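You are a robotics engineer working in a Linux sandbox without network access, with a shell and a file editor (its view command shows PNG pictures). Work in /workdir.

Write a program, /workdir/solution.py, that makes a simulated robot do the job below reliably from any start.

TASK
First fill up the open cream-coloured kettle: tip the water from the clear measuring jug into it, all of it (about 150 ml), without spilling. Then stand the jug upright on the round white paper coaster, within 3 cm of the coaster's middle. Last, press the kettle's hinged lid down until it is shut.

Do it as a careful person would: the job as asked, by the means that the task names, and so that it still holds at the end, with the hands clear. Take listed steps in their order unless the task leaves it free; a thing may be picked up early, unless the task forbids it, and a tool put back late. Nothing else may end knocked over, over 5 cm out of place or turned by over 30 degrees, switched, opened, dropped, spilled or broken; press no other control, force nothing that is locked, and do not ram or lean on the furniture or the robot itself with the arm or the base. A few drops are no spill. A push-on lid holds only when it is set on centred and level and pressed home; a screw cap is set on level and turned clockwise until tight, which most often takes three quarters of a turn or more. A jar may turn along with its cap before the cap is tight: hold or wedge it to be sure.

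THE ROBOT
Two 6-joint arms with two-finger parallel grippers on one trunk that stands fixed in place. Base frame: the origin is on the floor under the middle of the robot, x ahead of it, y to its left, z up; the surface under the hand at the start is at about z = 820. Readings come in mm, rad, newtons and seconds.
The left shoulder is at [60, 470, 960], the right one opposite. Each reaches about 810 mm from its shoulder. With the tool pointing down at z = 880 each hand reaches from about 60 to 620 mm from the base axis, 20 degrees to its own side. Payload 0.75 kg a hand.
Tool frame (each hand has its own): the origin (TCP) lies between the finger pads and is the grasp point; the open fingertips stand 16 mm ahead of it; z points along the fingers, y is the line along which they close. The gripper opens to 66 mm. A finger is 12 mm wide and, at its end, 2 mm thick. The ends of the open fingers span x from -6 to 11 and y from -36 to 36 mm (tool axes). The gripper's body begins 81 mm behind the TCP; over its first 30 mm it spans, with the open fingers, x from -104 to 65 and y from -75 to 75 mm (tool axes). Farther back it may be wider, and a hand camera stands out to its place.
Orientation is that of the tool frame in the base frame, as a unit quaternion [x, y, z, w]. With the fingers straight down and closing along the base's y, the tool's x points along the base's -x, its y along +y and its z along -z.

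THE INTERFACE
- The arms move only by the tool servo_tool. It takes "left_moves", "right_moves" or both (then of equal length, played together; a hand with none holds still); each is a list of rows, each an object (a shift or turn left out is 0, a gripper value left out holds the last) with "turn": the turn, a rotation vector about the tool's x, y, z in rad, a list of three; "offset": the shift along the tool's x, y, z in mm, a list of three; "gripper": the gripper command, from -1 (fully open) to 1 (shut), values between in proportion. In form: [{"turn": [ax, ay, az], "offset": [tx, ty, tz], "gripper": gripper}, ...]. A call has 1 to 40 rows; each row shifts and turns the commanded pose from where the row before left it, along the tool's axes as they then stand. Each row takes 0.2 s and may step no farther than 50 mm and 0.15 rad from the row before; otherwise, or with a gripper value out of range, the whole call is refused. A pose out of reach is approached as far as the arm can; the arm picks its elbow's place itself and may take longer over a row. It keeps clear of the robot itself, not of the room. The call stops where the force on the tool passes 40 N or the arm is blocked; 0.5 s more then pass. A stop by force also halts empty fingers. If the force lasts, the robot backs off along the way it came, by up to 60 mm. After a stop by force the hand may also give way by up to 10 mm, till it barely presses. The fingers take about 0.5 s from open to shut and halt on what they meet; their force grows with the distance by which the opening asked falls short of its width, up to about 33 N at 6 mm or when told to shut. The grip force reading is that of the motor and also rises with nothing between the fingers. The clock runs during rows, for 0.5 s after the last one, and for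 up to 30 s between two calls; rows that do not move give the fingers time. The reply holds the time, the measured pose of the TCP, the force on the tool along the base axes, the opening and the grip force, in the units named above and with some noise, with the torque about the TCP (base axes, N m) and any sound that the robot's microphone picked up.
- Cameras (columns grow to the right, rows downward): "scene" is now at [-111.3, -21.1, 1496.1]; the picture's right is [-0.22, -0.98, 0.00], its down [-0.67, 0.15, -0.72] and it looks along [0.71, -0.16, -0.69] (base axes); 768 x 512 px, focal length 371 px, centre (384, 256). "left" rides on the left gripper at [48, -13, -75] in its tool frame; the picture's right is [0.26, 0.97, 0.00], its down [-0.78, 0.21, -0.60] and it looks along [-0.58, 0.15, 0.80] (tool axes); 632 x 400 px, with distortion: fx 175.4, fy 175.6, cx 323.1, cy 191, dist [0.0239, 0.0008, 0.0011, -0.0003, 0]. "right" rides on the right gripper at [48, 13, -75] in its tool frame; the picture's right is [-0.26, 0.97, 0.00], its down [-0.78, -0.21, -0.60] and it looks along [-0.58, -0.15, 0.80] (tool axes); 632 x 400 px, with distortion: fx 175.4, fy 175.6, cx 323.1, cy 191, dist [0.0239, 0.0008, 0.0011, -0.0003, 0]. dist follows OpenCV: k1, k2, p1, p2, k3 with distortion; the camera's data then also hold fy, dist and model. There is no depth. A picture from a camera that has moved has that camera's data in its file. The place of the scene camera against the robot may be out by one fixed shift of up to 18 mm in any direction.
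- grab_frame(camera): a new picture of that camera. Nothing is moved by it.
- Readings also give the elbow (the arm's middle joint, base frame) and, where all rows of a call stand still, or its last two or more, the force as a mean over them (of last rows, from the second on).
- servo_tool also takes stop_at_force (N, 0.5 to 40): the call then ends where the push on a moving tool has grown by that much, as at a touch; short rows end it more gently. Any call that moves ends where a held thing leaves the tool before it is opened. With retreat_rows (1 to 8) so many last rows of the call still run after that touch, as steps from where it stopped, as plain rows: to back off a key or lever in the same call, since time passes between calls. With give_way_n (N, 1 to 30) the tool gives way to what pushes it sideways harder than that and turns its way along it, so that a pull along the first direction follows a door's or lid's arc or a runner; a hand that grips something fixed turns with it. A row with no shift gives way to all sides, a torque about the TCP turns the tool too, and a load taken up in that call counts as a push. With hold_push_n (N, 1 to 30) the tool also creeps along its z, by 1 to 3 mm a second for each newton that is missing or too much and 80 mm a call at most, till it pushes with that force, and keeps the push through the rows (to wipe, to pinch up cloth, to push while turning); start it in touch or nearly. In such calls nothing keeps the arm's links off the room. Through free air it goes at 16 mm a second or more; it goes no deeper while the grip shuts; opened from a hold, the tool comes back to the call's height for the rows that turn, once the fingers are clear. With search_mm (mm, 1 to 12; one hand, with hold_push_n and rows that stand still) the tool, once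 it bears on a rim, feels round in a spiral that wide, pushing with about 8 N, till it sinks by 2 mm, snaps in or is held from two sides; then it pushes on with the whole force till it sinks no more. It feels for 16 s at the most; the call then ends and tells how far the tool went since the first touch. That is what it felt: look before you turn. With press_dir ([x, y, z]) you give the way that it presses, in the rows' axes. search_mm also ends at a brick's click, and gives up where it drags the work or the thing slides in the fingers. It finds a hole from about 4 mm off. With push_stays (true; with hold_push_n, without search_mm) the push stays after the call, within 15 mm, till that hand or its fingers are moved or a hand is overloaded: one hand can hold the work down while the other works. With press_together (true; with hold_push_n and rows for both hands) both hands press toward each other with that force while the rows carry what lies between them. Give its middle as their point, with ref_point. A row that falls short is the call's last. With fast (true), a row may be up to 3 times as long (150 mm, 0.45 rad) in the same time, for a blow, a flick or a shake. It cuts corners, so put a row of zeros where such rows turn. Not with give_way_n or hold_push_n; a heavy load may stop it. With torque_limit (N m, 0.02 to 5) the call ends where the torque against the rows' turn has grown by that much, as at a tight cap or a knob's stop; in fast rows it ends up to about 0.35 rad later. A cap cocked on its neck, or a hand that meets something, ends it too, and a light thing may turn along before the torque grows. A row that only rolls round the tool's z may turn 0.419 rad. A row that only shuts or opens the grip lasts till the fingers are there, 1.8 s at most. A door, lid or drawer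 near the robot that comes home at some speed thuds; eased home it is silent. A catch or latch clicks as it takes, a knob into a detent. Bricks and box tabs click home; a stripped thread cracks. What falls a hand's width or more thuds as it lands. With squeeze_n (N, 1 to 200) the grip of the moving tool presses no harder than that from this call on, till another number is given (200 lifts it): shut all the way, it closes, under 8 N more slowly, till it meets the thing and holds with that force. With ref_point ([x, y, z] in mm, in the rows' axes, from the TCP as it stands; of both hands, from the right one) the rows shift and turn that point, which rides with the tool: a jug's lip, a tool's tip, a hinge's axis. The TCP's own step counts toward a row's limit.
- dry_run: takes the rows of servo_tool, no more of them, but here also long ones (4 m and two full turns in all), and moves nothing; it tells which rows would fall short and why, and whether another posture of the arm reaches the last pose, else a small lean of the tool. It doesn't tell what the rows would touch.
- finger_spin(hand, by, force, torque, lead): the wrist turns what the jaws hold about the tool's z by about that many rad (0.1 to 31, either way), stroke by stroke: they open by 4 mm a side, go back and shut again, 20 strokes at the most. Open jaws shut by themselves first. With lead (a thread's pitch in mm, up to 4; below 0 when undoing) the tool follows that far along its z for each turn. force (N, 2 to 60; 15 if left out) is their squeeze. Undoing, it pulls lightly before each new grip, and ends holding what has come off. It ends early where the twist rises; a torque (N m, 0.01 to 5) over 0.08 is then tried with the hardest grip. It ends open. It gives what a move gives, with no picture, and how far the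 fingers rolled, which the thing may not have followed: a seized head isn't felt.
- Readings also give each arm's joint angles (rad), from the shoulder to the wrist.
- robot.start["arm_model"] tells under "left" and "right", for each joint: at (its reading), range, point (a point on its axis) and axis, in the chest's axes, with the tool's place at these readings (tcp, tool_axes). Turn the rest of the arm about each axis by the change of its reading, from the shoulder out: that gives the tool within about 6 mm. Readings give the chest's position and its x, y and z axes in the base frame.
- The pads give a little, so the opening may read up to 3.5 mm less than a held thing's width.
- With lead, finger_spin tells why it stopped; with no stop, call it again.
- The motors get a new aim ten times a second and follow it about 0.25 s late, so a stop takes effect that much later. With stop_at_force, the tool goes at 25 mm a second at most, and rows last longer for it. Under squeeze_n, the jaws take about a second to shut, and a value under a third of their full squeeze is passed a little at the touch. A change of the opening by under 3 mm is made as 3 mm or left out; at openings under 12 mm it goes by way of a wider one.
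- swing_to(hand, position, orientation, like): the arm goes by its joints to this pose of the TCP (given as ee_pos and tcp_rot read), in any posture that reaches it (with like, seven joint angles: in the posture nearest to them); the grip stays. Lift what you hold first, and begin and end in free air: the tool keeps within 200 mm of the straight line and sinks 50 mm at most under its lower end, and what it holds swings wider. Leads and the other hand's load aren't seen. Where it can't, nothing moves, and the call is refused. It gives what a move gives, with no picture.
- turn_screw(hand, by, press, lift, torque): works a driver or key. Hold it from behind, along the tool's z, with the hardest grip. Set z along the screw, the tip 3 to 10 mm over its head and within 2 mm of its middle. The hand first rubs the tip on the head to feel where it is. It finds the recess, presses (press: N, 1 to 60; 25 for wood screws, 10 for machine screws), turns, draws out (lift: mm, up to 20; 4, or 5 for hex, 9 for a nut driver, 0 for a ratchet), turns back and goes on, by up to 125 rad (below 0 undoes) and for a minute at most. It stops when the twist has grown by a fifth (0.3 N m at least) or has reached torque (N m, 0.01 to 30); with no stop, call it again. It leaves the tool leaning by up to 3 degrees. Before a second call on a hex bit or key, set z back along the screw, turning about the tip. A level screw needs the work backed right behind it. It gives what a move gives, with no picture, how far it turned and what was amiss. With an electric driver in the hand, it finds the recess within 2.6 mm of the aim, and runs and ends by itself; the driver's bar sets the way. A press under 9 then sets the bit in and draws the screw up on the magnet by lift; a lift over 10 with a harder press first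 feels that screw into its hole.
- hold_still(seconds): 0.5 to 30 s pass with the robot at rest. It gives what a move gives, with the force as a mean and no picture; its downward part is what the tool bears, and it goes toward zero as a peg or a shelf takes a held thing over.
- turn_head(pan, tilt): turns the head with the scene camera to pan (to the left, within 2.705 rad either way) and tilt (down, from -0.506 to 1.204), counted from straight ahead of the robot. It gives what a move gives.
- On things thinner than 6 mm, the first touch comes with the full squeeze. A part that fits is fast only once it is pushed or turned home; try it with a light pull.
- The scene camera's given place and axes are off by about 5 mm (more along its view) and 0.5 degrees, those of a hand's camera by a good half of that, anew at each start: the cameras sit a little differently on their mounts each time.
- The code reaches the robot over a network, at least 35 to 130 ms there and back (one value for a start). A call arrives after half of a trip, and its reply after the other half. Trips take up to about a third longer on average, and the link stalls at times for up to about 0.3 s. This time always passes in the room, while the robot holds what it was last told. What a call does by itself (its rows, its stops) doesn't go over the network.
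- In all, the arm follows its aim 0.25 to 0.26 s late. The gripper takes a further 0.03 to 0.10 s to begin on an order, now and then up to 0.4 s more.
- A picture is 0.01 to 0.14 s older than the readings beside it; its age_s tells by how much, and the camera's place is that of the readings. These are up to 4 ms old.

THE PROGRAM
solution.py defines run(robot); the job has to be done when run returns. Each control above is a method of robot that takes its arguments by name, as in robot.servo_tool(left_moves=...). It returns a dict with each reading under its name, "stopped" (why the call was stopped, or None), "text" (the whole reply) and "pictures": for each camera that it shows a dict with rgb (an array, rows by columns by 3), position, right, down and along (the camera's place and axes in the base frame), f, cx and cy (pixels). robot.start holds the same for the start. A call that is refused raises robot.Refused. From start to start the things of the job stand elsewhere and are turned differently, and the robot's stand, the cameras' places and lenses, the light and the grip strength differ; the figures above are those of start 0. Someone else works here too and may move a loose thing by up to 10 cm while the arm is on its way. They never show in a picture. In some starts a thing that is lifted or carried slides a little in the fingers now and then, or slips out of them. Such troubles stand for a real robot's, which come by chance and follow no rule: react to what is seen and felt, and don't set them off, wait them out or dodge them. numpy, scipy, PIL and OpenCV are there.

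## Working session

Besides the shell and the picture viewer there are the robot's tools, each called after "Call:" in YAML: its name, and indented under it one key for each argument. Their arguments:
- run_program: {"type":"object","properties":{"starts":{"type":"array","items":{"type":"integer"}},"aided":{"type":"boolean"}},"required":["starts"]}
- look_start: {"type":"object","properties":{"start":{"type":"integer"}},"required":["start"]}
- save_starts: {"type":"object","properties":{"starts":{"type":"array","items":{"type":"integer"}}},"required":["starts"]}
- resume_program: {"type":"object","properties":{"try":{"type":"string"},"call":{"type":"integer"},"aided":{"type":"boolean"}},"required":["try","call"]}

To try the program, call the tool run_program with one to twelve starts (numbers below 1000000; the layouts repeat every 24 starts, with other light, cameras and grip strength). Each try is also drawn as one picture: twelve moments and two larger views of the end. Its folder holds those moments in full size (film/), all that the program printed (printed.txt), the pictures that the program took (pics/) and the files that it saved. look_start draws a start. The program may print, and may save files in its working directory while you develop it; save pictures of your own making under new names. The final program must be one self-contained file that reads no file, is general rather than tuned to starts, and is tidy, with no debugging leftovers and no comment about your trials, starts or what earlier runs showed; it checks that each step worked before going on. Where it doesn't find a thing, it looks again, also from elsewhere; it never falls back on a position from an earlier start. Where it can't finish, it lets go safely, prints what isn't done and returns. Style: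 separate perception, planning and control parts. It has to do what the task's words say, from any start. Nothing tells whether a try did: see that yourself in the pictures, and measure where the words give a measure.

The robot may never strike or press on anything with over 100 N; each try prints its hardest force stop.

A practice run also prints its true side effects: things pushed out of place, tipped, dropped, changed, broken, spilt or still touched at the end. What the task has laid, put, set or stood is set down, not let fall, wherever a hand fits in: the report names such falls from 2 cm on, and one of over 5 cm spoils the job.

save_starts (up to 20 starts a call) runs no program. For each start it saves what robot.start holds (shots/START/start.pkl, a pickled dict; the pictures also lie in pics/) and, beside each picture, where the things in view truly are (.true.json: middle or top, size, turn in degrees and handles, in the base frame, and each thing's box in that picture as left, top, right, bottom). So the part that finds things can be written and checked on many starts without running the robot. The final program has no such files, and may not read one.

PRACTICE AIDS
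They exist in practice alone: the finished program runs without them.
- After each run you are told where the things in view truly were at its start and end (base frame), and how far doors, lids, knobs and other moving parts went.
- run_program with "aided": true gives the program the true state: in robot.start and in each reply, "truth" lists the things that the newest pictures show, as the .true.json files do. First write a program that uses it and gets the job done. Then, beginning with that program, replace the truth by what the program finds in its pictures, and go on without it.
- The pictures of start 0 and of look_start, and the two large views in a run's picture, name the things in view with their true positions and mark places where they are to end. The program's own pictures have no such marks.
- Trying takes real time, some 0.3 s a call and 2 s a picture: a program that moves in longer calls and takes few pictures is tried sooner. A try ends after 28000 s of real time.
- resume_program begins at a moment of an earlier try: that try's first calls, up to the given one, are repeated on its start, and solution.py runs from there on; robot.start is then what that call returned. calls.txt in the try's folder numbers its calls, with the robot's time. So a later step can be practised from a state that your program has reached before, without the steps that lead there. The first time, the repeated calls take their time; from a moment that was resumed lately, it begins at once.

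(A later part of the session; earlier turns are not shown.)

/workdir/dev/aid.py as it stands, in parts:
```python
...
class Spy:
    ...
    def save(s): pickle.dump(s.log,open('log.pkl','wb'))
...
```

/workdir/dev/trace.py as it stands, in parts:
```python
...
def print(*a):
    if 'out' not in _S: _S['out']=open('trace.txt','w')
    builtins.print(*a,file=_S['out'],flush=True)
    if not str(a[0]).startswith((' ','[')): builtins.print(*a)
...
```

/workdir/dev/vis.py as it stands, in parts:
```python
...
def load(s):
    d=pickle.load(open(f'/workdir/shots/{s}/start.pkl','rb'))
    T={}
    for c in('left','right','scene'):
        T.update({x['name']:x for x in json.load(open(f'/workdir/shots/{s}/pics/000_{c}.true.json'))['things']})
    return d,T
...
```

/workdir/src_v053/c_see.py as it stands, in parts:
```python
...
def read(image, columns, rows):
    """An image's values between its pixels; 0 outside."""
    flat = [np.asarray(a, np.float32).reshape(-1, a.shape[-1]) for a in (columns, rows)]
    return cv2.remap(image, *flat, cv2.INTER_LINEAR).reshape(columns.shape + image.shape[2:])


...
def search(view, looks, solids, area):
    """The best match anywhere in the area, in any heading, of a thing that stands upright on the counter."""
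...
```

View /workdir/runs/053_start394/film.png

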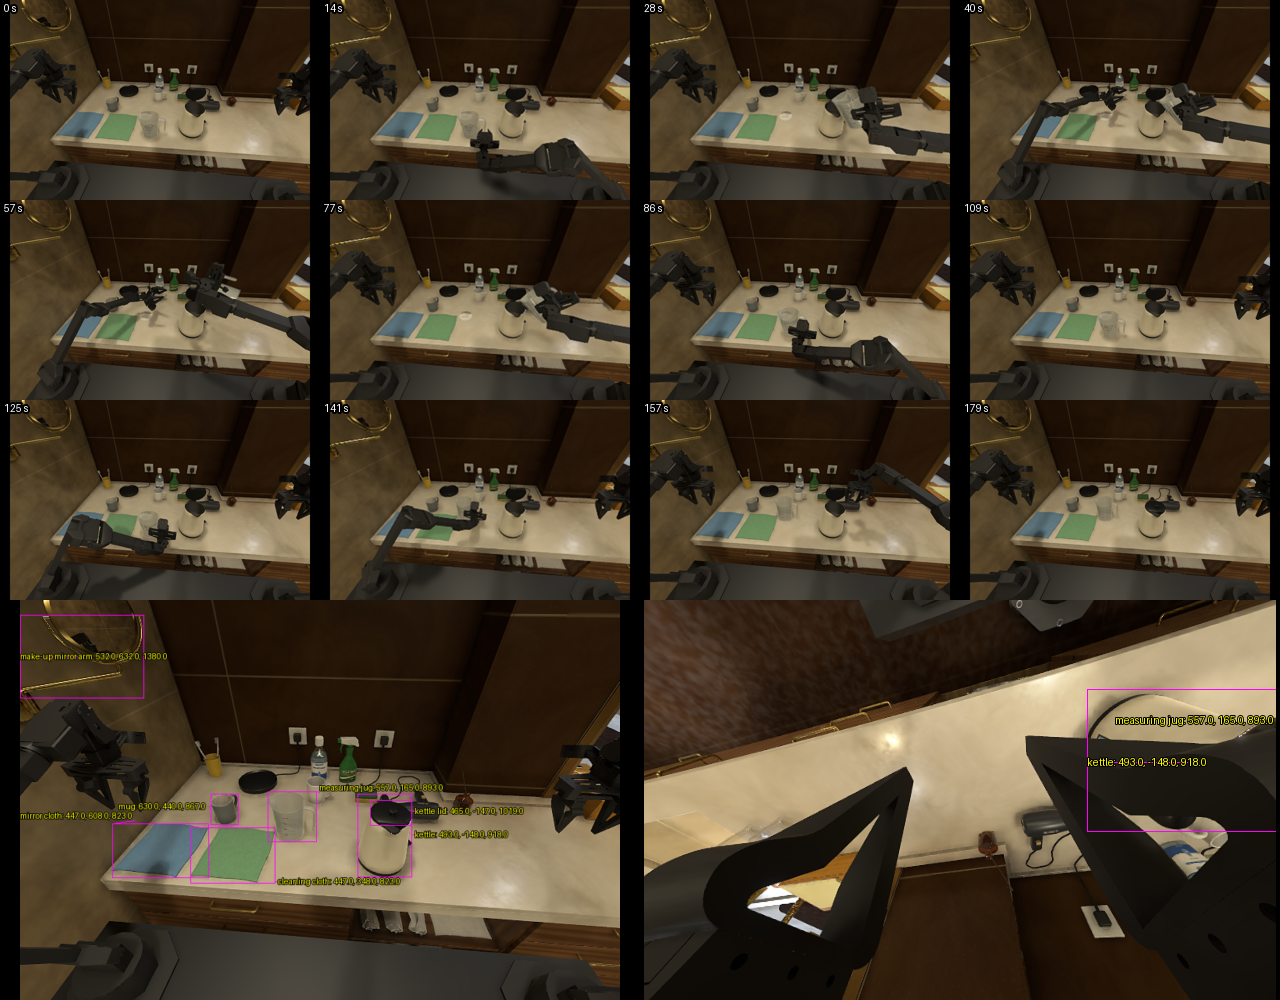

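Call:
run_program:
  starts: [396,397,398,399,400,401,402,403,404,405,406,407]

```text
start 396: the program ran to its end; ended at 266 s after 150 calls; force stops 0; side effects: none; picture: runs/054_start396/film.png
truly, at the start (base frame, mm): measuring jug middle [452.0, 130.0, 892.0], turned -90.0 degrees; kettle middle [543.0, -237.0, 918.0], turned -49.0 degrees; right coaster top [735.0, 217.0, 820.0], turned 141.0 degrees; kettle lid middle [557.0, -253.0, 1076.0], turned to 81.8 degrees (shut 0.0, open 82.0); make-up mirror arm middle [582.0, 632.0, 1380.0], turned to 60.0 degrees (shut 0.0, open 60.0); kettle switch middle [486.0, -318.0, 842.0], turned to 0.0 degrees (shut 0.0, open 14.0); cleaning cloth middle [497.0, 348.0, 823.0], its own corners [[387.0, 463.0, 823.0], [381.0, 245.0, 823.0], [601.0, 238.0, 823.0], [607.0, 456.0, 823.0]], 100% lying open; mirror cloth middle [497.0, 608.0, 823.0], its own corners [[387.0, 723.0, 823.0], [380.0, 506.0, 823.0], [600.0, 498.0, 823.0], [607.0, 715.0, 823.0]], 100% lying open
truly, at the end (base frame, mm): measuring jug middle [732.0, 225.0, 893.0], turned 97.0 degrees; kettle middle [543.0, -237.0, 918.0], turned -49.0 degrees; kettle lid middle [525.0, -215.0, 1019.0], turned to -0.0 degrees (shut 0.0, open 82.0); make-up mirror arm middle [582.0, 632.0, 1380.0], turned to 60.0 degrees (shut 0.0, open 60.0); kettle switch middle [486.0, -318.0, 842.0], turned to 0.0 degrees (shut 0.0, open 14.0); cleaning cloth middle [497.0, 348.0, 823.0], its own corners [[387.0, 463.0, 823.0], [381.0, 245.0, 823.0], [601.0, 238.0, 823.0], [607.0, 456.0, 823.0]], 100% lying open; mirror cloth middle [497.0, 608.0, 823.0], its own corners [[387.0, 723.0, 823.0], [380.0, 506.0, 823.0], [600.0, 498.0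, 823.0], [607.0, 715.0, 823.0]], 100% lying open
truly, parts that move: kettle lid turns from 0 (shut) to 82 (open) degrees: 81.8 at the start, -0 to 81.8 on the way, -0 at the end; make-up mirror arm turns from 0 (shut) to 60 (open) degrees: 60 at the start, 60 to 60 on the way, 60 at the end; kettle switch turns from 0 (shut) to 14 (open) degrees: 0 at the start, 0 to 0 on the way, 0 at the end; top linen drawer slides from 0 (shut) to 360 (open) mm: 0 at the start, 0 to 0 on the way, 0 at the end; small spray bottle trigger turns from 0 (shut) to 20 (open) degrees: -0 at the start, -0 to -0 on the way, -0 at the end; hair dryer switch slides from 0 (shut) to 16 (open) mm: -0 at the start, -0 to -0 on the way, -0 at the end
Done: fill the kettle
Done: stand the jug on the coaster
Done: shut the lid
Done: see that the jug is still on the coaster

start 397: the program ran to its end; ended at 239 s after 145 calls; force stops 0; side effects: none; picture: runs/054_start397/film.png
truly, at the start (base frame, mm): measuring jug middle [447.0, 196.0, 892.0], turned -90.0 degrees; kettle middle [473.0, -65.0, 918.0], turned 98.0 degrees; kettle lid middle [469.0, -43.0, 1076.0], turned to 81.8 degrees (shut 0.0, open 82.0); cleaning cloth middle [497.0, 448.0, 823.0], its own corners [[387.0, 563.0, 823.0], [381.0, 345.0, 823.0], [601.0, 338.0, 823.0], [607.0, 556.0, 823.0]], 100% lying open; make-up mirror arm middle [582.0, 732.0, 1380.0], turned to 60.0 degrees (shut 0.0, open 60.0)
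truly, at the end (base frame, mm): measuring jug middle [606.0, 230.0, 893.0], turned -88.0 degrees; kettle middle [473.0, -65.0, 918.0], turned 98.0 degrees; right coaster top [612.0, 250.0, 820.0], turned -111.0 degrees; kettle lid middle [476.0, -93.0, 1019.0], turned to -0.0 degrees (shut 0.0, open 82.0); cleaning cloth middle [497.0, 448.0, 823.0], its own corners [[387.0, 563.0, 823.0], [381.0, 345.0, 823.0], [601.0, 338.0, 823.0], [607.0, 556.0, 823.0]], 100% lying open; make-up mirror arm middle [582.0, 732.0, 1380.0], turned to 60.0 degrees (shut 0.0, open 60.0)
truly, parts that move: kettle lid turns from 0 (shut) to 82 (open) degrees: 81.8 at the start, -0 to 81.8 on the way, -0 at the end; make-up mirror arm turns from 0 (shut) to 60 (open) degrees: 60 at the start, 60 to 60 on the way, 60 at the end; kettle switch turns from 0 (shut) to 14 (open) degrees: 0 at the start, 0 to 0 on the way, 0 at the end; top linen drawer slides from 0 (shut) to 360 (open) mm: 0 at the start, 0 to 0 on the way, 0 at the end; small spray bottle trigger turns from 0 (shut) to 20 (open) degrees: -0 at the start, -0 to -0 on the way, -0 at the end
Done: fill the kettle
Done: stand the jug on the coaster
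Done: shut the lid
Done: see that the jug is still on the coaster

start 398: the program ran to its end; ended at 203 s after 110 calls; force stops 0; side effects: none; picture: runs/054_start398/film.png
truly, at the start (base frame, mm): measuring jug middle [519.0, 83.0, 892.0], turned -90.0 degrees; kettle middle [355.0, -161.0, 918.0], turned -115.0 degrees; right coaster top [664.0, 221.0, 820.0], turned -77.0 degrees; kettle lid middle [346.0, -181.0, 1076.0], turned to 81.8 degrees (shut 0.0, open 82.0); cleaning cloth middle [397.0, 348.0, 823.0], its own corners [[287.0, 463.0, 823.0], [281.0, 245.0, 823.0], [501.0, 238.0, 823.0], [507.0, 456.0, 823.0]], 100% lying open; mirror cloth middle [397.0, 608.0, 823.0], its own corners [[287.0, 723.0, 823.0], [280.0, 506.0, 823.0], [500.0, 498.0, 823.0], [507.0, 715.0, 823.0]], 100% lying open; mug middle [580.0, 440.0, 867.0], turned -20.0 degrees
truly, at the end (base frame, mm): measuring jug middle [673.0, 234.0, 893.0], turned 98.0 degrees; kettle middle [355.0, -161.0, 918.0], turned -115.0 degrees; kettle lid middle [367.0, -136.0, 1019.0], turned to -0.0 degrees (shut 0.0, open 82.0); cleaning cloth middle [397.0, 348.0, 823.0], its own corners [[287.0, 463.0, 823.0], [281.0, 245.0, 823.0], [501.0, 238.0, 823.0], [507.0, 456.0, 823.0]], 100% lying open; mirror cloth middle [397.0, 608.0, 823.0], its own corners [[287.0, 723.0, 823.0], [280.0, 506.0, 823.0], [500.0, 498.0, 823.0], [507.0, 715.0, 823.0]], 100% lying open; mug middle [580.0, 440.0, 867.0], turned -20.0 degrees
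truly, parts that move: kettle lid turns from 0 (shut) to 82 (open) degrees: 81.8 at the start, -0 to 81.8 on the way, -0 at the end; kettle switch turns from 0 (shut) to 14 (open) degrees: 0 at the start, 0 to 0 on the way, 0 at the end; small spray bottle trigger turns from 0 (shut) to 20 (open) degrees: -0 at the start, -0 to -0 on the way, -0 at the end; top linen drawer slides from 0 (shut) to 360 (open) mm: 0 at the start, 0 to 0 on the way, 0 at the end; hair dryer switch slides from 0 (shut) to 16 (open) mm: -0 at the start, -0 to -0 on the way, -0 at the end; make-up mirror arm turns from 0 (shut) to 60 (open) degrees: 60 at the start, 60 to 60 on the way, 60 at the end; make-up mirror turns from 0 (shut) to 35 (open) degrees: -0 at the start, -0 to -0 on the way, -0 at the end
Done: fill the kettle
Done: stand the jug on the coaster
Done: shut the lid
Done: see that the jug is still on the coaster

start 399: the program ran to its end; ended at 137 s after 80 calls; force stops 0; side effects: none; picture: runs/054_start399/film.png
truly, at the start (base frame, mm): measuring jug middle [310.0, 208.0, 892.0], turned -90.0 degrees; kettle middle [374.0, -128.0, 918.0], turned -60.0 degrees; right coaster top [595.0, 344.0, 820.0], turned -65.0 degrees; kettle lid middle [385.0, -147.0, 1076.0], turned to 81.8 degrees (shut 0.0, open 82.0); cleaning cloth middle [397.0, 448.0, 823.0], its own corners [[287.0, 563.0, 823.0], [281.0, 345.0, 823.0], [501.0, 338.0, 823.0], [507.0, 556.0, 823.0]], 100% lying open; mug middle [580.0, 540.0, 867.0], turned -20.0 degrees; kettle switch middle [303.0, -198.0, 842.0], turned to 0.0 degrees (shut 0.0, open 14.0); mirror cloth middle [397.0, 708.0, 823.0], its own corners [[287.0, 823.0, 823.0], [280.0, 606.0, 823.0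], [500.0, 598.0, 823.0], [507.0, 815.0, 823.0]], 100% lying open
truly, at the end (base frame, mm): measuring jug middle [589.0, 338.0, 893.0], turned -162.0 degrees; kettle middle [374.0, -128.0, 918.0], turned -60.0 degrees; kettle lid middle [360.0, -104.0, 1019.0], turned to -0.0 degrees (shut 0.0, open 82.0); cleaning cloth middle [397.0, 448.0, 823.0], its own corners [[287.0, 563.0, 823.0], [281.0, 345.0, 823.0], [501.0, 338.0, 823.0], [507.0, 556.0, 823.0]], 100% lying open; kettle switch middle [303.0, -198.0, 842.0], turned to 0.0 degrees (shut 0.0, open 14.0); mug middle [580.0, 540.0, 867.0], turned -20.0 degrees; mirror cloth middle [397.0, 708.0, 823.0], its own corners [[287.0, 823.0, 823.0], [280.0, 606.0, 823.0], [500.0, 598.0, 823.0], [507.0, 815.0, 823.0]], 100% lying open
truly, parts that move: kettle lid turns from 0 (shut) to 82 (open) degrees: 81.8 at the start, -0 to 81.8 on the way, -0 at the end; kettle switch turns from 0 (shut) to 14 (open) degrees: 0 at the start, 0 to 0 on the way, 0 at the end; top linen drawer slides from 0 (shut) to 360 (open) mm: 0 at the start, 0 to 0 on the way, 0 at the end; small spray bottle trigger turns from 0 (shut) to 20 (open) degrees: -0 at the start, -0 to -0 on the way, -0 at the end; make-up mirror arm turns from 0 (shut) to 60 (open) degrees: 60 at the start, 60 to 60 on the way, 60 at the end; hair dryer switch slides from 0 (shut) to 16 (open) mm: -0 at the start, -0 to -0 on the way, -0 at the end
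Done: fill the kettle
Done: stand the jug on the coaster
Done: shut the lid
Done: see that the jug is still on the coaster

start 400: the program ran to its end; ended at 183 s after 107 calls; force stops 0; side effects: none; picture: runs/054_start400/film.png
truly, at the start (base frame, mm): measuring jug middle [300.0, 146.0, 892.0], turned -90.0 degrees; kettle middle [416.0, -77.0, 918.0], turned 97.0 degrees; right coaster top [624.0, 272.0, 820.0], turned 76.0 degrees; kettle lid middle [413.0, -55.0, 1076.0], turned to 81.8 degrees (shut 0.0, open 82.0); make-up mirror arm middle [432.0, 682.0, 1380.0], turned to 60.0 degrees (shut 0.0, open 60.0); cleaning cloth middle [347.0, 398.0, 823.0], its own corners [[237.0, 513.0, 823.0], [231.0, 295.0, 823.0], [451.0, 288.0, 823.0], [457.0, 506.0, 823.0]], 100% lying open; mug middle [530.0, 490.0, 867.0], turned -20.0 degrees; mirror cloth middle [347.0, 658.0, 823.0], its own corners [[237.0, 773.0, 823.0], [230.0, 556.0, 823.0], [450.0, 548.0, 823.0], [457.0, 765.0, 823.0]], 100% lying open; make-up mirror middle [483.0, 652.0, 1480.0], turned to -0.0 degrees (shut 0.0, open 35.0); spent reed middle [650.0, -452.0, 917.0], turned -90.0 degrees
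truly, at the end (base frame, mm): measuring jug middle [614.0, 265.0, 893.0], turned -141.0 degrees; kettle middle [416.0, -77.0, 918.0], turned 97.0 degrees; kettle lid middle [419.0, -105.0, 1019.0], turned to -0.0 degrees (shut 0.0, open 82.0); make-up mirror arm middle [432.0, 682.0, 1380.0], turned to 60.0 degrees (shut 0.0, open 60.0); cleaning cloth middle [347.0, 398.0, 823.0], its own corners [[237.0, 513.0, 823.0], [231.0, 295.0, 823.0], [451.0, 288.0, 823.0], [457.0, 506.0, 823.0]], 100% lying open; mug middle [530.0, 490.0, 867.0], turned -20.0 degrees; mirror cloth middle [347.0, 658.0, 823.0], its own corners [[237.0, 773.0, 823.0], [230.0, 556.0, 823.0], [450.0, 548.0, 823.0], [457.0, 765.0, 823.0]], 100% lying open; spent reed middle [650.0, -452.0, 917.0], turned -90.0 degrees; make-up mirror middle [483.0, 652.0, 1480.0], turned to -0.0 degrees (shut 0.0, open 35.0)
truly, parts that move: kettle lid turns from 0 (shut) to 82 (open) degrees: 81.8 at the start, -0 to 81.8 on the way, -0 at the end; make-up mirror arm turns from 0 (shut) to 60 (open) degrees: 60 at the start, 60 to 60 on the way, 60 at the end; make-up mirror turns from 0 (shut) to 35 (open) degrees: -0 at the start, -0 to -0 on the way, -0 at the end; kettle switch turns from 0 (shut) to 14 (open) degrees: 0 at the start, 0 to 0 on the way, 0 at the end; top linen drawer slides from 0 (shut) to 360 (open) mm: 0 at the start, 0 to 0 on the way, 0 at the end; small spray bottle trigger turns from 0 (shut) to 20 (open) degrees: -0 at the start, -0 to -0 on the way, -0 at the end; hair dryer switch slides from 0 (shut) to 16 (open) mm: -0 at the start, -0 to -0 on the way, -0 at the end
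Done: fill the kettle
Done: stand the jug on the coaster
Done: shut the lid
Done: see that the jug is still on the coaster

start 401: the program ran to its end; ended at 136 s after 79 calls; force stops 0; side effects: none; picture: runs/054_start401/film.png
truly, at the start (base frame, mm): measuring jug middle [324.0, 157.0, 892.0], turned -90.0 degrees; kettle middle [394.0, -77.0, 918.0], turned -56.0 degrees; kettle lid middle [406.0, -95.0, 1076.0], turned to 81.8 degrees (shut 0.0, open 82.0); cleaning cloth middle [347.0, 398.0, 823.0], its own corners [[237.0, 513.0, 823.0], [231.0, 295.0, 823.0], [451.0, 288.0, 823.0], [457.0, 506.0, 823.0]], 100% lying open; mug middle [530.0, 490.0, 867.0], turned -20.0 degrees; mirror cloth middle [347.0, 658.0, 823.0], its own corners [[237.0, 773.0, 823.0], [230.0, 556.0, 823.0], [450.0, 548.0, 823.0], [457.0, 765.0, 823.0]], 100% lying open; spent reed middle [650.0, -452.0, 917.0], turned -90.0 degrees; kettle switch middle [327.0, -151.0, 842.0], turned to 0.0 degrees (shut 0.0, open 14.0)
truly, at the end (base frame, mm): measuring jug middle [485.0, 172.0, 893.0], turned -179.0 degrees; kettle middle [394.0, -77.0, 918.0], turned -56.0 degrees; kettle lid middle [378.0, -54.0, 1019.0], turned to -0.0 degrees (shut 0.0, open 82.0); cleaning cloth middle [347.0, 398.0, 823.0], its own corners [[237.0, 513.0, 823.0], [231.0, 295.0, 823.0], [451.0, 288.0, 823.0], [457.0, 506.0, 823.0]], 100% lying open; mug middle [530.0, 490.0, 867.0], turned -20.0 degrees; mirror cloth middle [347.0, 658.0, 823.0], its own corners [[237.0, 773.0, 823.0], [230.0, 556.0, 823.0], [450.0, 548.0, 823.0], [457.0, 765.0, 823.0]], 100% lying open; spent reed middle [650.0, -452.0, 917.0], turned -90.0 degrees; kettle switch middle [327.0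, -151.0, 842.0], turned to 0.0 degrees (shut 0.0, open 14.0)
truly, parts that move: kettle lid turns from 0 (shut) to 82 (open) degrees: 81.8 at the start, -0 to 81.8 on the way, -0 at the end; kettle switch turns from 0 (shut) to 14 (open) degrees: 0 at the start, 0 to 0 on the way, 0 at the end; small spray bottle trigger turns from 0 (shut) to 20 (open) degrees: -0 at the start, -0 to -0 on the way, -0 at the end; hair dryer switch slides from 0 (shut) to 16 (open) mm: -0 at the start, -0 to -0 on the way, -0 at the end
Done: fill the kettle
Done: stand the jug on the coaster
Done: shut the lid
Done: see that the jug is still on the coaster

start 402: the program ran to its end; ended at 179 s after 111 calls; force stops 0; side effects: none; picture: runs/054_start402/film.png
truly, at the start (base frame, mm): measuring jug middle [422.0, 127.0, 892.0], turned -90.0 degrees; kettle middle [358.0, -115.0, 918.0], turned -61.0 degrees; right coaster top [570.0, 162.0, 820.0], turned -18.0 degrees; kettle lid middle [369.0, -133.0, 1076.0], turned to 81.8 degrees (shut 0.0, open 82.0); cleaning cloth middle [397.0, 348.0, 823.0], its own corners [[287.0, 463.0, 823.0], [281.0, 245.0, 823.0], [501.0, 238.0, 823.0], [507.0, 456.0, 823.0]], 100% lying open; mirror cloth middle [397.0, 608.0, 823.0], its own corners [[287.0, 723.0, 823.0], [280.0, 506.0, 823.0], [500.0, 498.0, 823.0], [507.0, 715.0, 823.0]], 100% lying open; mug middle [580.0, 440.0, 867.0], turned -20.0 degrees; kettle switch middle [285.0, -182.0, 842.0], turned to 0.0 degrees (shut 0.0, open 14.0)
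truly, at the end (base frame, mm): measuring jug middle [561.0, 161.0, 893.0], turned -172.0 degrees; kettle middle [358.0, -115.0, 918.0], turned -61.0 degrees; right coaster top [570.0, 162.0, 820.0], turned -18.0 degrees; kettle lid middle [345.0, -90.0, 1019.0], turned to -0.0 degrees (shut 0.0, open 82.0); cleaning cloth middle [397.0, 348.0, 823.0], its own corners [[287.0, 463.0, 823.0], [281.0, 245.0, 823.0], [501.0, 238.0, 823.0], [507.0, 456.0, 823.0]], 100% lying open; mirror cloth middle [397.0, 608.0, 823.0], its own corners [[287.0, 723.0, 823.0], [280.0, 506.0, 823.0], [500.0, 498.0, 823.0], [507.0, 715.0, 823.0]], 100% lying open; mug middle [580.0, 440.0, 867.0], turned -20.0 degrees; kettle switch middle [285.0, -182.0, 842.0], turned to 0.0 degrees (shut 0.0, open 14.0)
truly, parts that move: kettle lid turns from 0 (shut) to 82 (open) degrees: 81.8 at the start, -0 to 81.8 on the way, -0 at the end; kettle switch turns from 0 (shut) to 14 (open) degrees: 0 at the start, 0 to 0 on the way, 0 at the end; top linen drawer slides from 0 (shut) to 360 (open) mm: 0 at the start, 0 to 0 on the way, 0 at the end; small spray bottle trigger turns from 0 (shut) to 20 (open) degrees: -0 at the start, -0 to -0 on the way, -0 at the end
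Done: fill the kettle
Done: stand the jug on the coaster
Done: shut the lid
Done: see that the jug is still on the coaster

start 403: the program ran to its end; ended at 252 s after 151 calls; force stops 0; side effects: none; picture: runs/054_start403/film.png
truly, at the start (base frame, mm): measuring jug middle [492.0, 191.0, 892.0], turned -90.0 degrees; kettle middle [456.0, -77.0, 918.0], turned 131.0 degrees; kettle lid middle [442.0, -61.0, 1076.0], turned to 81.8 degrees (shut 0.0, open 82.0); cleaning cloth middle [447.0, 398.0, 823.0], its own corners [[337.0, 513.0, 823.0], [331.0, 295.0, 823.0], [551.0, 288.0, 823.0], [557.0, 506.0, 823.0]], 100% lying open; make-up mirror arm middle [532.0, 682.0, 1380.0], turned to 60.0 degrees (shut 0.0, open 60.0); mirror cloth middle [447.0, 658.0, 823.0], its own corners [[337.0, 773.0, 823.0], [330.0, 556.0, 823.0], [550.0, 548.0, 823.0], [557.0, 765.0, 823.0]], 100% lying open; mug middle [630.0, 490.0, 867.0], turned -20.0 degrees
truly, at the end (base frame, mm): measuring jug middle [652.0, 180.0, 893.0], turned -89.0 degrees; kettle middle [456.0, -77.0, 918.0], turned 131.0 degrees; kettle lid middle [474.0, -99.0, 1019.0], turned to -0.0 degrees (shut 0.0, open 82.0); cleaning cloth middle [447.0, 398.0, 823.0], its own corners [[337.0, 513.0, 823.0], [331.0, 295.0, 823.0], [551.0, 288.0, 823.0], [557.0, 506.0, 823.0]], 100% lying open; make-up mirror arm middle [532.0, 682.0, 1380.0], turned to 60.0 degrees (shut 0.0, open 60.0); mirror cloth middle [447.0, 658.0, 823.0], its own corners [[337.0, 773.0, 823.0], [330.0, 556.0, 823.0], [550.0, 548.0, 823.0], [557.0, 765.0, 823.0]], 100% lying open; mug middle [630.0, 490.0, 867.0], turned -20.0 degrees
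truly, parts that move: kettle lid turns from 0 (shut) to 82 (open) degrees: 81.8 at the start, -0 to 81.8 on the way, -0 at the end; make-up mirror arm turns from 0 (shut) to 60 (open) degrees: 60 at the start, 60 to 60 on the way, 60 at the end; kettle switch turns from 0 (shut) to 14 (open) degrees: 0 at the start, 0 to 0 on the way, 0 at the end; top linen drawer slides from 0 (shut) to 360 (open) mm: 0 at the start, 0 to 0 on the way, 0 at the end; small spray bottle trigger turns from 0 (shut) to 20 (open) degrees: -0 at the start, -0 to -0 on the way, -0 at the end
Done: fill the kettle
Done: stand the jug on the coaster
Done: shut the lid
Done: see that the jug is still on the coaster

start 404: the program ran to its end; ended at 141 s after 80 calls; force stops 0; side effects: none; picture: runs/054_start404/film.png
truly, at the start (base frame, mm): measuring jug middle [369.0, 184.0, 892.0], turned -90.0 degrees; kettle middle [386.0, -123.0, 918.0], turned -15.0 degrees; right coaster top [602.0, 335.0, 820.0], turned -54.0 degrees; kettle lid middle [408.0, -128.0, 1076.0], turned to 81.8 degrees (shut 0.0, open 82.0); cleaning cloth middle [347.0, 398.0, 823.0], its own corners [[237.0, 513.0, 823.0], [231.0, 295.0, 823.0], [451.0, 288.0, 823.0], [457.0, 506.0, 823.0]], 100% lying open; mug middle [530.0, 490.0, 867.0], turned -20.0 degrees; mirror cloth middle [347.0, 658.0, 823.0], its own corners [[237.0, 773.0, 823.0], [230.0, 556.0, 823.0], [450.0, 548.0, 823.0], [457.0, 765.0, 823.0]], 100% lying open; kettle switch middle [385.0, -223.0, 842.0], turned to 0.0 degrees (shut 0.0, open 14.0); spent reed middle [650.0, -452.0, 917.0], turned -90.0 degrees
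truly, at the end (base frame, mm): measuring jug middle [589.0, 325.0, 893.0], turned -91.0 degrees; kettle middle [386.0, -123.0, 918.0], turned -15.0 degrees; right coaster top [602.0, 335.0, 820.0], turned -54.0 degrees; kettle lid middle [359.0, -115.0, 1019.0], turned to -0.0 degrees (shut 0.0, open 82.0); cleaning cloth middle [347.0, 398.0, 823.0], its own corners [[237.0, 513.0, 823.0], [231.0, 295.0, 823.0], [451.0, 288.0, 823.0], [457.0, 506.0, 823.0]], 100% lying open; mug middle [530.0, 490.0, 867.0], turned -20.0 degrees; mirror cloth middle [347.0, 658.0, 823.0], its own corners [[237.0, 773.0, 823.0], [230.0, 556.0, 823.0], [450.0, 548.0, 823.0], [457.0, 765.0, 823.0]], 100% lying open; kettle switch middle [385.0, -223.0, 842.0], turned to 0.0 degrees (shut 0.0, open 14.0); spent reed middle [650.0, -452.0, 917.0], turned -90.0 degrees
truly, parts that move: kettle lid turns from 0 (shut) to 82 (open) degrees: 81.8 at the start, -0 to 81.8 on the way, -0 at the end; kettle switch turns from 0 (shut) to 14 (open) degrees: 0 at the start, 0 to 0 on the way, 0 at the end; top linen drawer slides from 0 (shut) to 360 (open) mm: 0 at the start, 0 to 0 on the way, 0 at the end; small spray bottle trigger turns from 0 (shut) to 20 (open) degrees: -0 at the start, -0 to -0 on the way, -0 at the end; hair dryer switch slides from 0 (shut) to 16 (open) mm: -0 at the start, -0 to -0 on the way, -0 at the end; make-up mirror arm turns from 0 (shut) to 60 (open) degrees: 60 at the start, 60 to 60 on the way, 60 at the end; make-up mirror turns from 0 (shut) to 35 (open) degrees: -0 at the start, -0 to -0 on the way, -0 at the end
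Done: fill the kettle
Done: stand the jug on the coaster
Done: shut the lid
Done: see that the jug is still on the coaster

start 405: the program ran to its end; ended at 200 s after 115 calls; force stops 0; side effects: none; picture: runs/054_start405/film.png
truly, at the start (base frame, mm): measuring jug middle [490.0, 100.0, 892.0], turned -90.0 degrees; kettle middle [419.0, -171.0, 918.0], turned 45.0 degrees; right coaster top [625.0, 280.0, 820.0], turned -20.0 degrees; kettle lid middle [434.0, -155.0, 1076.0], turned to 81.8 degrees (shut 0.0, open 82.0); make-up mirror arm middle [482.0, 632.0, 1380.0], turned to 60.0 degrees (shut 0.0, open 60.0); cleaning cloth middle [397.0, 348.0, 823.0], its own corners [[287.0, 463.0, 823.0], [281.0, 245.0, 823.0], [501.0, 238.0, 823.0], [507.0, 456.0, 823.0]], 100% lying open; mirror cloth middle [397.0, 608.0, 823.0], its own corners [[287.0, 723.0, 823.0], [280.0, 506.0, 823.0], [500.0, 498.0, 823.0], [507.0, 715.0, 823.0]], 100% lying open; mug middle [580.0, 440.0, 867.0], turned -20.0 degrees; make-up mirror middle [533.0, 602.0, 1480.0], turned to -0.0 degrees (shut 0.0, open 35.0)
truly, at the end (base frame, mm): measuring jug middle [626.0, 276.0, 893.0], turned -89.0 degrees; kettle middle [419.0, -171.0, 918.0], turned 45.0 degrees; right coaster top [625.0, 280.0, 820.0], turned -20.0 degrees; kettle lid middle [399.0, -190.0, 1019.0], turned to -0.0 degrees (shut 0.0, open 82.0); make-up mirror arm middle [482.0, 632.0, 1380.0], turned to 60.0 degrees (shut 0.0, open 60.0); cleaning cloth middle [397.0, 348.0, 823.0], its own corners [[287.0, 463.0, 823.0], [281.0, 245.0, 823.0], [501.0, 238.0, 823.0], [507.0, 456.0, 823.0]], 100% lying open; mirror cloth middle [397.0, 608.0, 823.0], its own corners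 [[287.0, 723.0, 823.0], [280.0, 506.0, 823.0], [500.0, 498.0, 823.0], [507.0, 715.0, 823.0]], 100% lying open; mug middle [580.0, 440.0, 867.0], turned -20.0 degrees; make-up mirror middle [533.0, 602.0, 1480.0], turned to -0.0 degrees (shut 0.0, open 35.0)
truly, parts that move: kettle lid turns from 0 (shut) to 82 (open) degrees: 81.8 at the start, -0 to 81.8 on the way, -0 at the end; make-up mirror arm turns from 0 (shut) to 60 (open) degrees: 60 at the start, 60 to 60 on the way, 60 at the end; make-up mirror turns from 0 (shut) to 35 (open) degrees: -0 at the start, -0 to -0 on the way, -0 at the end; kettle switch turns from 0 (shut) to 14 (open) degrees: 0 at the start, 0 to 0 on the way, 0 at the end; top linen drawer slides from 0 (shut) to 360 (open) mm: 0 at the start, 0 to 0 on the way, 0 at the end; small spray bottle trigger turns from 0 (shut) to 20 (open) degrees: -0 at the start, -0 to -0 on the way, -0 at the end; hair dryer switch slides from 0 (shut) to 16 (open) mm: -0 at the start, -0 to -0 on the way, -0 at the end
Done: fill the kettle
Done: stand the jug on the coaster
Done: shut the lid
Done: see that the jug is still on the coaster

start 406: the program ran to its end; ended at 184 s after 108 calls; force stops 0; side effects: none; picture: runs/054_start406/film.png
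truly, at the start (base frame, mm): measuring jug middle [277.0, 132.0, 892.0], turned -90.0 degrees; kettle middle [403.0, -117.0, 918.0], turned 75.0 degrees; right coaster top [482.0, 206.0, 820.0], turned -56.0 degrees; kettle lid middle [409.0, -96.0, 1076.0], turned to 81.8 degrees (shut 0.0, open 82.0); cleaning cloth middle [347.0, 398.0, 823.0], its own corners [[237.0, 513.0, 823.0], [231.0, 295.0, 823.0], [451.0, 288.0, 823.0], [457.0, 506.0, 823.0]], 100% lying open; mug middle [530.0, 490.0, 867.0], turned -20.0 degrees; mirror cloth middle [347.0, 658.0, 823.0], its own corners [[237.0, 773.0, 823.0], [230.0, 556.0, 823.0], [450.0, 548.0, 823.0], [457.0, 765.0, 823.0]], 100% lying open; spent reed middle [650.0, -452.0, 917.0], turned -90.0 degrees
truly, at the end (base frame, mm): measuring jug middle [478.0, 192.0, 893.0], turned -90.0 degrees; kettle middle [403.0, -117.0, 918.0], turned 75.0 degrees; kettle lid middle [395.0, -144.0, 1019.0], turned to -0.0 degrees (shut 0.0, open 82.0); cleaning cloth middle [347.0, 398.0, 823.0], its own corners [[237.0, 513.0, 823.0], [231.0, 295.0, 823.0], [451.0, 288.0, 823.0], [457.0, 506.0, 823.0]], 100% lying open; mug middle [530.0, 490.0, 867.0], turned -20.0 degrees; mirror cloth middle [347.0, 658.0, 823.0], its own corners [[237.0, 773.0, 823.0], [230.0, 556.0, 823.0], [450.0, 548.0, 823.0], [457.0, 765.0, 823.0]], 100% lying open; spent reed middle [650.0, -452.0, 917.0], turned -90.0 degrees
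truly, parts that move: kettle lid turns from 0 (shut) to 82 (open) degrees: 81.8 at the start, -0 to 81.8 on the way, -0 at the end; make-up mirror arm turns from 0 (shut) to 60 (open) degrees: 60 at the start, 60 to 60 on the way, 60 at the end; make-up mirror turns from 0 (shut) to 35 (open) degrees: -0 at the start, -0 to -0 on the way, -0 at the end; kettle switch turns from 0 (shut) to 14 (open) degrees: 0 at the start, 0 to 0 on the way, 0 at the end; top linen drawer slides from 0 (shut) to 360 (open) mm: 0 at the start, 0 to 0 on the way, 0 at the end; small spray bottle trigger turns from 0 (shut) to 20 (open) degrees: -0 at the start, -0 to -0 on the way, -0 at the end; hair dryer switch slides from 0 (shut) to 16 (open) mm: -0 at the start, -0 to -0 on the way, -0 at the end
Done: fill the kettle
Done: stand the jug on the coaster
Done: shut the lid
Done: see that the jug is still on the coaster

start 407: the program ran to its end; ended at 204 s after 114 calls; force stops 0; side effects: none; picture: runs/054_start407/film.png
truly, at the start (base frame, mm): measuring jug middle [407.0, 139.0, 892.0], turned -90.0 degrees; kettle middle [390.0, -128.0, 918.0], turned 109.0 degrees; kettle lid middle [382.0, -108.0, 1076.0], turned to 81.8 degrees (shut 0.0, open 82.0); cleaning cloth middle [397.0, 348.0, 823.0], its own corners [[287.0, 463.0, 823.0], [281.0, 245.0, 823.0], [501.0, 238.0, 823.0], [507.0, 456.0, 823.0]], 100% lying open; mirror cloth middle [397.0, 608.0, 823.0], its own corners [[287.0, 723.0, 823.0], [280.0, 506.0, 823.0], [500.0, 498.0, 823.0], [507.0, 715.0, 823.0]], 100% lying open; mug middle [580.0, 440.0, 867.0], turned -20.0 degrees
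truly, at the end (base frame, mm): measuring jug middle [553.0, 142.0, 893.0], turned -88.0 degrees; kettle middle [390.0, -128.0, 918.0], turned 109.0 degrees; kettle lid middle [398.0, -155.0, 1019.0], turned to -0.0 degrees (shut 0.0, open 82.0); cleaning cloth middle [397.0, 348.0, 823.0], its own corners [[287.0, 463.0, 823.0], [281.0, 245.0, 823.0], [501.0, 238.0, 823.0], [507.0, 456.0, 823.0]], 100% lying open; mirror cloth middle [397.0, 608.0, 823.0], its own corners [[287.0, 723.0, 823.0], [280.0, 506.0, 823.0], [500.0, 498.0, 823.0], [507.0, 715.0, 823.0]], 100% lying open; mug middle [580.0, 440.0, 867.0], turned -20.0 degrees
truly, parts that move: kettle lid turns from 0 (shut) to 82 (open) degrees: 81.8 at the start, -0 to 81.8 on the way, -0 at the end; kettle switch turns from 0 (shut) to 14 (open) degrees: 0 at the start, 0 to 0 on the way, 0 at the end; top linen drawer slides from 0 (shut) to 360 (open) mm: 0 at the start, 0 to 0 on the way, 0 at the end; make-up mirror arm turns from 0 (shut) to 60 (open) degrees: 60 at the start, 60 to 60 on the way, 60 at the end; make-up mirror turns from 0 (shut) to 35 (open) degrees: -0 at the start, -0 to -0 on the way, -0 at the end; small spray bottle trigger turns from 0 (shut) to 20 (open) degrees: -0 at the start, -0 to -0 on the way, -0 at the end
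Done: fill the kettle
Done: stand the jug on the coaster
Done: shut the lid
Done: see that the jug is still on the coaster
```

```bash
cd /workdir && cat > dev/final_measure.py <<'EOF'
import pickle,glob,re,json,numpy as np
C={}
for f in sorted(glob.glob('runs/*/trace.txt')):
    s=int(re.search(r'start(\d+)',f).group(1))%24
    if s in C: continue
    for l in open(f):
        m=re.search(r'TRUE \[.*?\] \[.*?\] \[([-\d.]+), ([-\d.]+)\]',l)
        if m: C[s]=(float(m[1]),float(m[2])); break
print({k:C.get(k) for k in (10,13,17,19,23)})
E={384:(655,192,-87),385:(710,190,-142),386:(476,224,180),387:(584,257,-160),388:(667,170,-98),389:(586,177,131),390:(590,314,-171),391:(569,183,-100),392:(531,164,179),393:(561,252,-169),394:(557,165,-99),395:(548,165,-170),
396:(732,225,97),397:(606,230,-88),398:(673,234,98),399:(589,338,-162),400:(614,265,-141),401:(485,172,-179),402:(561,161,-172),403:(652,180,-89),404:(589,325,-91),405:(626,276,-89),406:(478,192,-90),407:(553,142,-88)}
for s,(x,y,a) in E.items():
    c=C.get(s%24)
    if c is None: print(s,'?'); continue
    ax=np.array([x,y])-11.5*np.array([np.cos(np.radians(a)),np.sin(np.radians(a))])
    print(s,c,'middle %.0f  axis %.0f'%(np.hypot(x-c[0],y-c[1]),np.hypot(*(ax-c))))
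EOF
python3 dev/final_measure.py; ls runs/054_start407/pics | tail -4; cat runs/054_start407/pics/$(ls runs/054_start407/pics | grep scene.json | tail -1)
```

```text
{10: (562.0, 176.0), 13: (611.0, 250.0), 17: (495.0, 175.0), 19: (654.0, 187.0), 23: (547.0, 152.0)}
384 (661.0, 212.0) middle 21  axis 11
385 (716.0, 202.0) middle 13  axis 6
386 (479.0, 226.0) middle 4  axis 9
387 (585.0, 259.0) middle 2  axis 10
388 (662.0, 180.0) middle 11  axis 7
389 (596.0, 175.0) middle 10  axis 7
390 (594.0, 316.0) middle 4  axis 7
391 (571.0, 193.0) middle 10  axis 1
392 (542.0, 169.0) middle 12  axis 5
393 (566.0, 258.0) middle 8  axis 7
394 (562.0, 176.0) middle 12  axis 3
395 (555.0, 167.0) middle 7  axis 4
396 (735.0, 217.0) middle 9  axis 4
397 (611.0, 250.0) middle 21  axis 10
398 (664.0, 221.0) middle 16  axis 11
399 (595.0, 344.0) middle 8  axis 6
400 (624.0, 272.0) middle 12  axis 1
401 (495.0, 175.0) middle 10  axis 3
402 (570.0, 162.0) middle 9  axis 2
403 (654.0, 187.0) middle 7  axis 5
404 (602.0, 335.0) middle 16  axis 13
405 (625.0, 280.0) middle 4  axis 8
406 (482.0, 206.0) middle 15  axis 5
407 (547.0, 152.0) middle 12  axis 6
121_scene.json
121_scene.png
130_scene.json
130_scene.png
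{"position": [-108.7, -13.7, 1498.4], "right": [-0.1376, -0.9905, 0.0], "down": [-0.6669, 0.0926, -0.7394], "along": [0.7323, -0.1017, -0.6733], "f": 314.3, "cx": 384.0, "cy": 256.0, "age_s": 0.114}
```

```bash
cd /workdir && cat > dev/final_crops.py <<'EOF'
import glob,json,numpy as np
from PIL import Image, ImageDraw
exec(open('dev/final_measure.py').read().split('for s,(x,y,a)')[0].replace('print(','('))
S={398:(519,83),399:(310,208),400:(300,146),401:(324,157),402:(422,127),403:(492,191),404:(369,184),405:(490,100),406:(277,132),407:(407,139)}
o=Image.new('RGB',(1500,1200))
for i,s in enumerate(S):
    fs=sorted(glob.glob(f'runs/054_start{s}/pics/*scene.png'))
    for j,(f,p) in enumerate(((fs[0],S[s]),(fs[-1],E[s][:2]))):
        c=json.load(open(f[:-3]+'json')); d=np.array([*p,880])-c['position']
        u,v=c['cx']+c['f']*d@c['right']/(d@c['along']),c['cy']+c['f']*d@c['down']/(d@c['along']); r=c['f']*105/(d@c['along'])
        im=Image.open(f).crop((int(u-r),int(v-r),int(u+r),int(v+r))).resize((300,300),Image.LANCZOS)
        ImageDraw.Draw(im).text((4,4),f'{s} {"start" if j==0 else "end"}',fill='yellow'); o.paste(im,(300*(i%5),300*(2*(i//5)+j)))
o.save('m1.png')
EOF
python3 dev/final_crops.py
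```

```text
(no output)
```

View /workdir/m1.png

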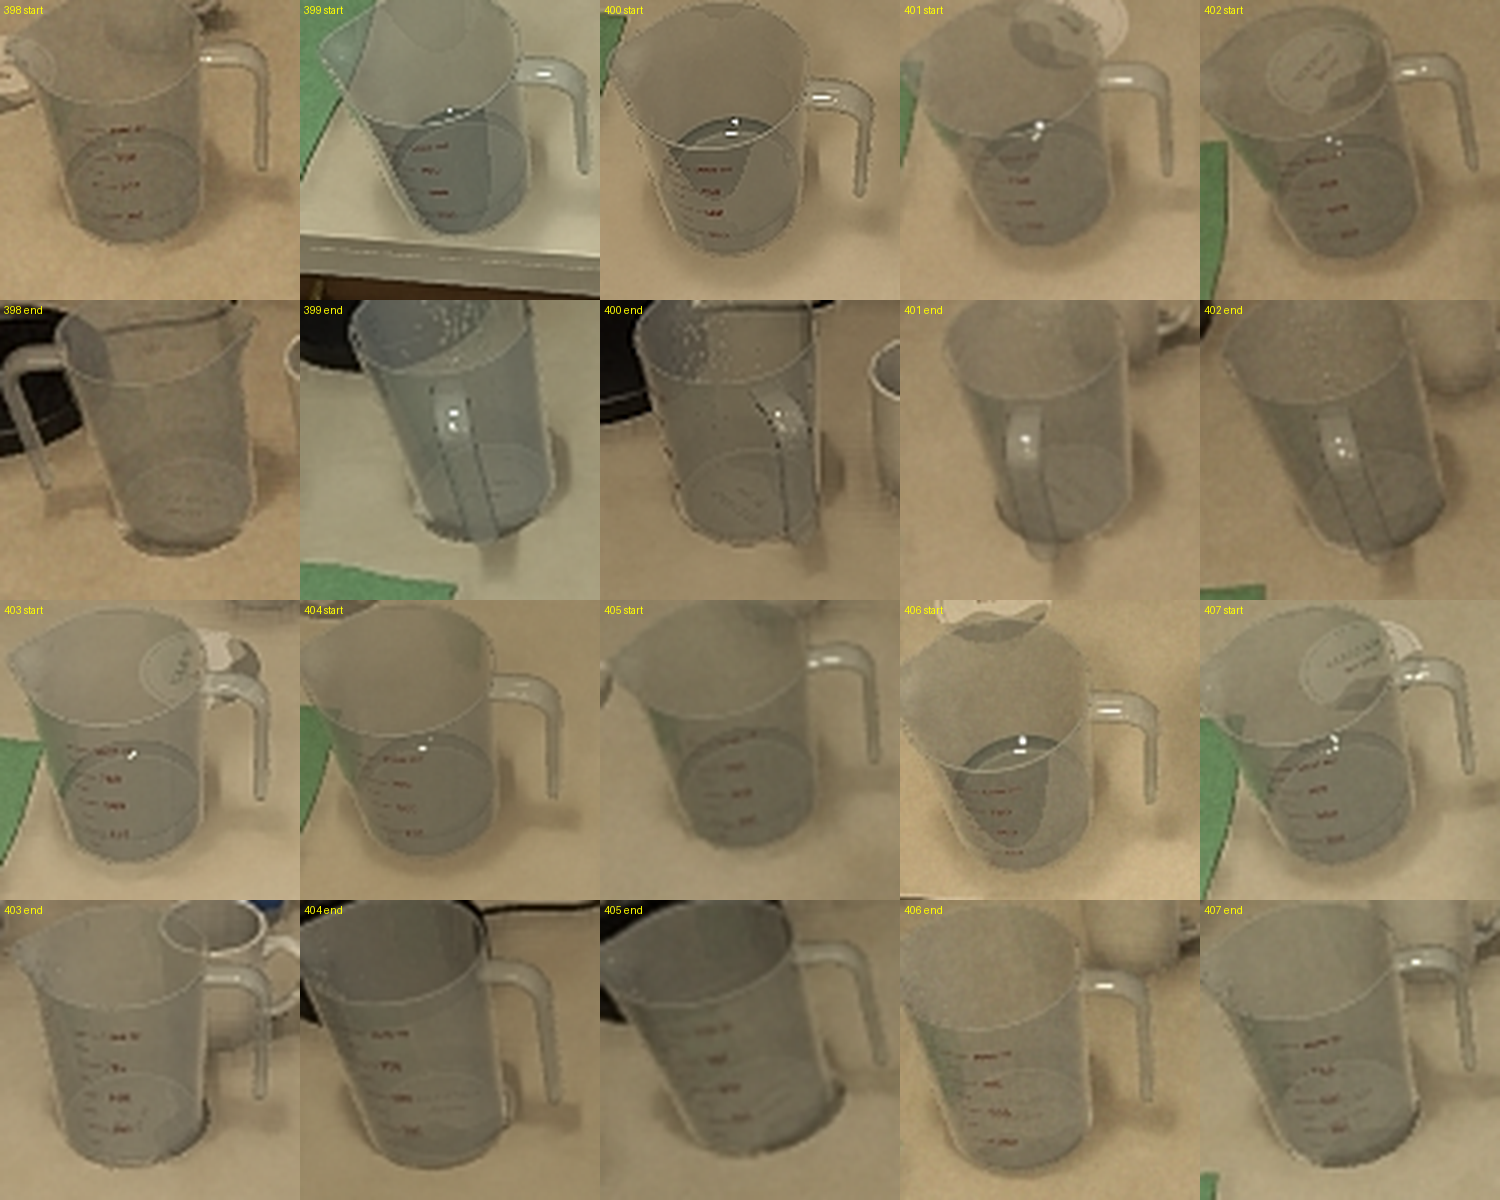

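```bash
cd /workdir && cmp solution.py dev/solution_v053.py && cmp solution.py runs/054_start407/solution.py && echo same-as-tested; sed -n 1,30p solution.py; grep -n -i -E "open\(|pickle|truth|\.save|imwrite|trial|start [0-9]|debug|TODO|sleep" solution.py; python3 - <<'EOF'
import ast,re,collections
src=open('solution.py').read(); t=ast.parse(src)
names=collections.Counter(re.findall(r'[A-Za-z_]\w*',src))
defs=[n.name for n in ast.walk(t) if isinstance(n,(ast.FunctionDef,ast.ClassDef))]
for n in t.body:
    if isinstance(n,ast.Assign): defs+=[x.id for tg in n.targets for x in ast.walk(tg) if isinstance(x,ast.Name)]
    if isinstance(n,(ast.Import,ast.ImportFrom)): defs+=[(a.asname or a.name) for a in n.names]
print('unused:',[d for d in defs if names[d]<2 and not d.startswith('__')]); print('longest line',max(map(len,src.split('\n'))))
EOF
cat runs/05[34]_*/printed.txt | sort | uniq -c
```

```text
same-as-tested
"""Fill the kettle from the measuring jug, stand the jug on the coaster, shut the kettle's lid.

Lengths are in mm and angles in rad; poses are 4 x 4 matrices in the base frame.
The parts are: shapes of the things, perception, planning, control, and the job itself.
"""
import itertools
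from collections import namedtuple
from contextlib import suppress
from functools import partial

import cv2
import numpy as np
from scipy.spatial.transform import Rotation

# ======================================================================================
# Poses
# ======================================================================================

DEG = np.pi / 180
UP = np.array([0.0, 0.0, 1.0])


def shift(v):
    """Pose(s) that shift by v."""
    v = np.asarray(v, float)
    pose = np.tile(np.eye(4), v.shape[:-1] + (1, 1))
    pose[..., :3, 3] = v
    return pose


1578:    def check_lid_open(self, view):
1853:            self.check_lid_open(view)
unused: ['run']
longest line 124
     24 Done: fill the kettle
     24 Done: see that the jug is still on the coaster
     24 Done: shut the lid
     24 Done: stand the jug on the coaster
```

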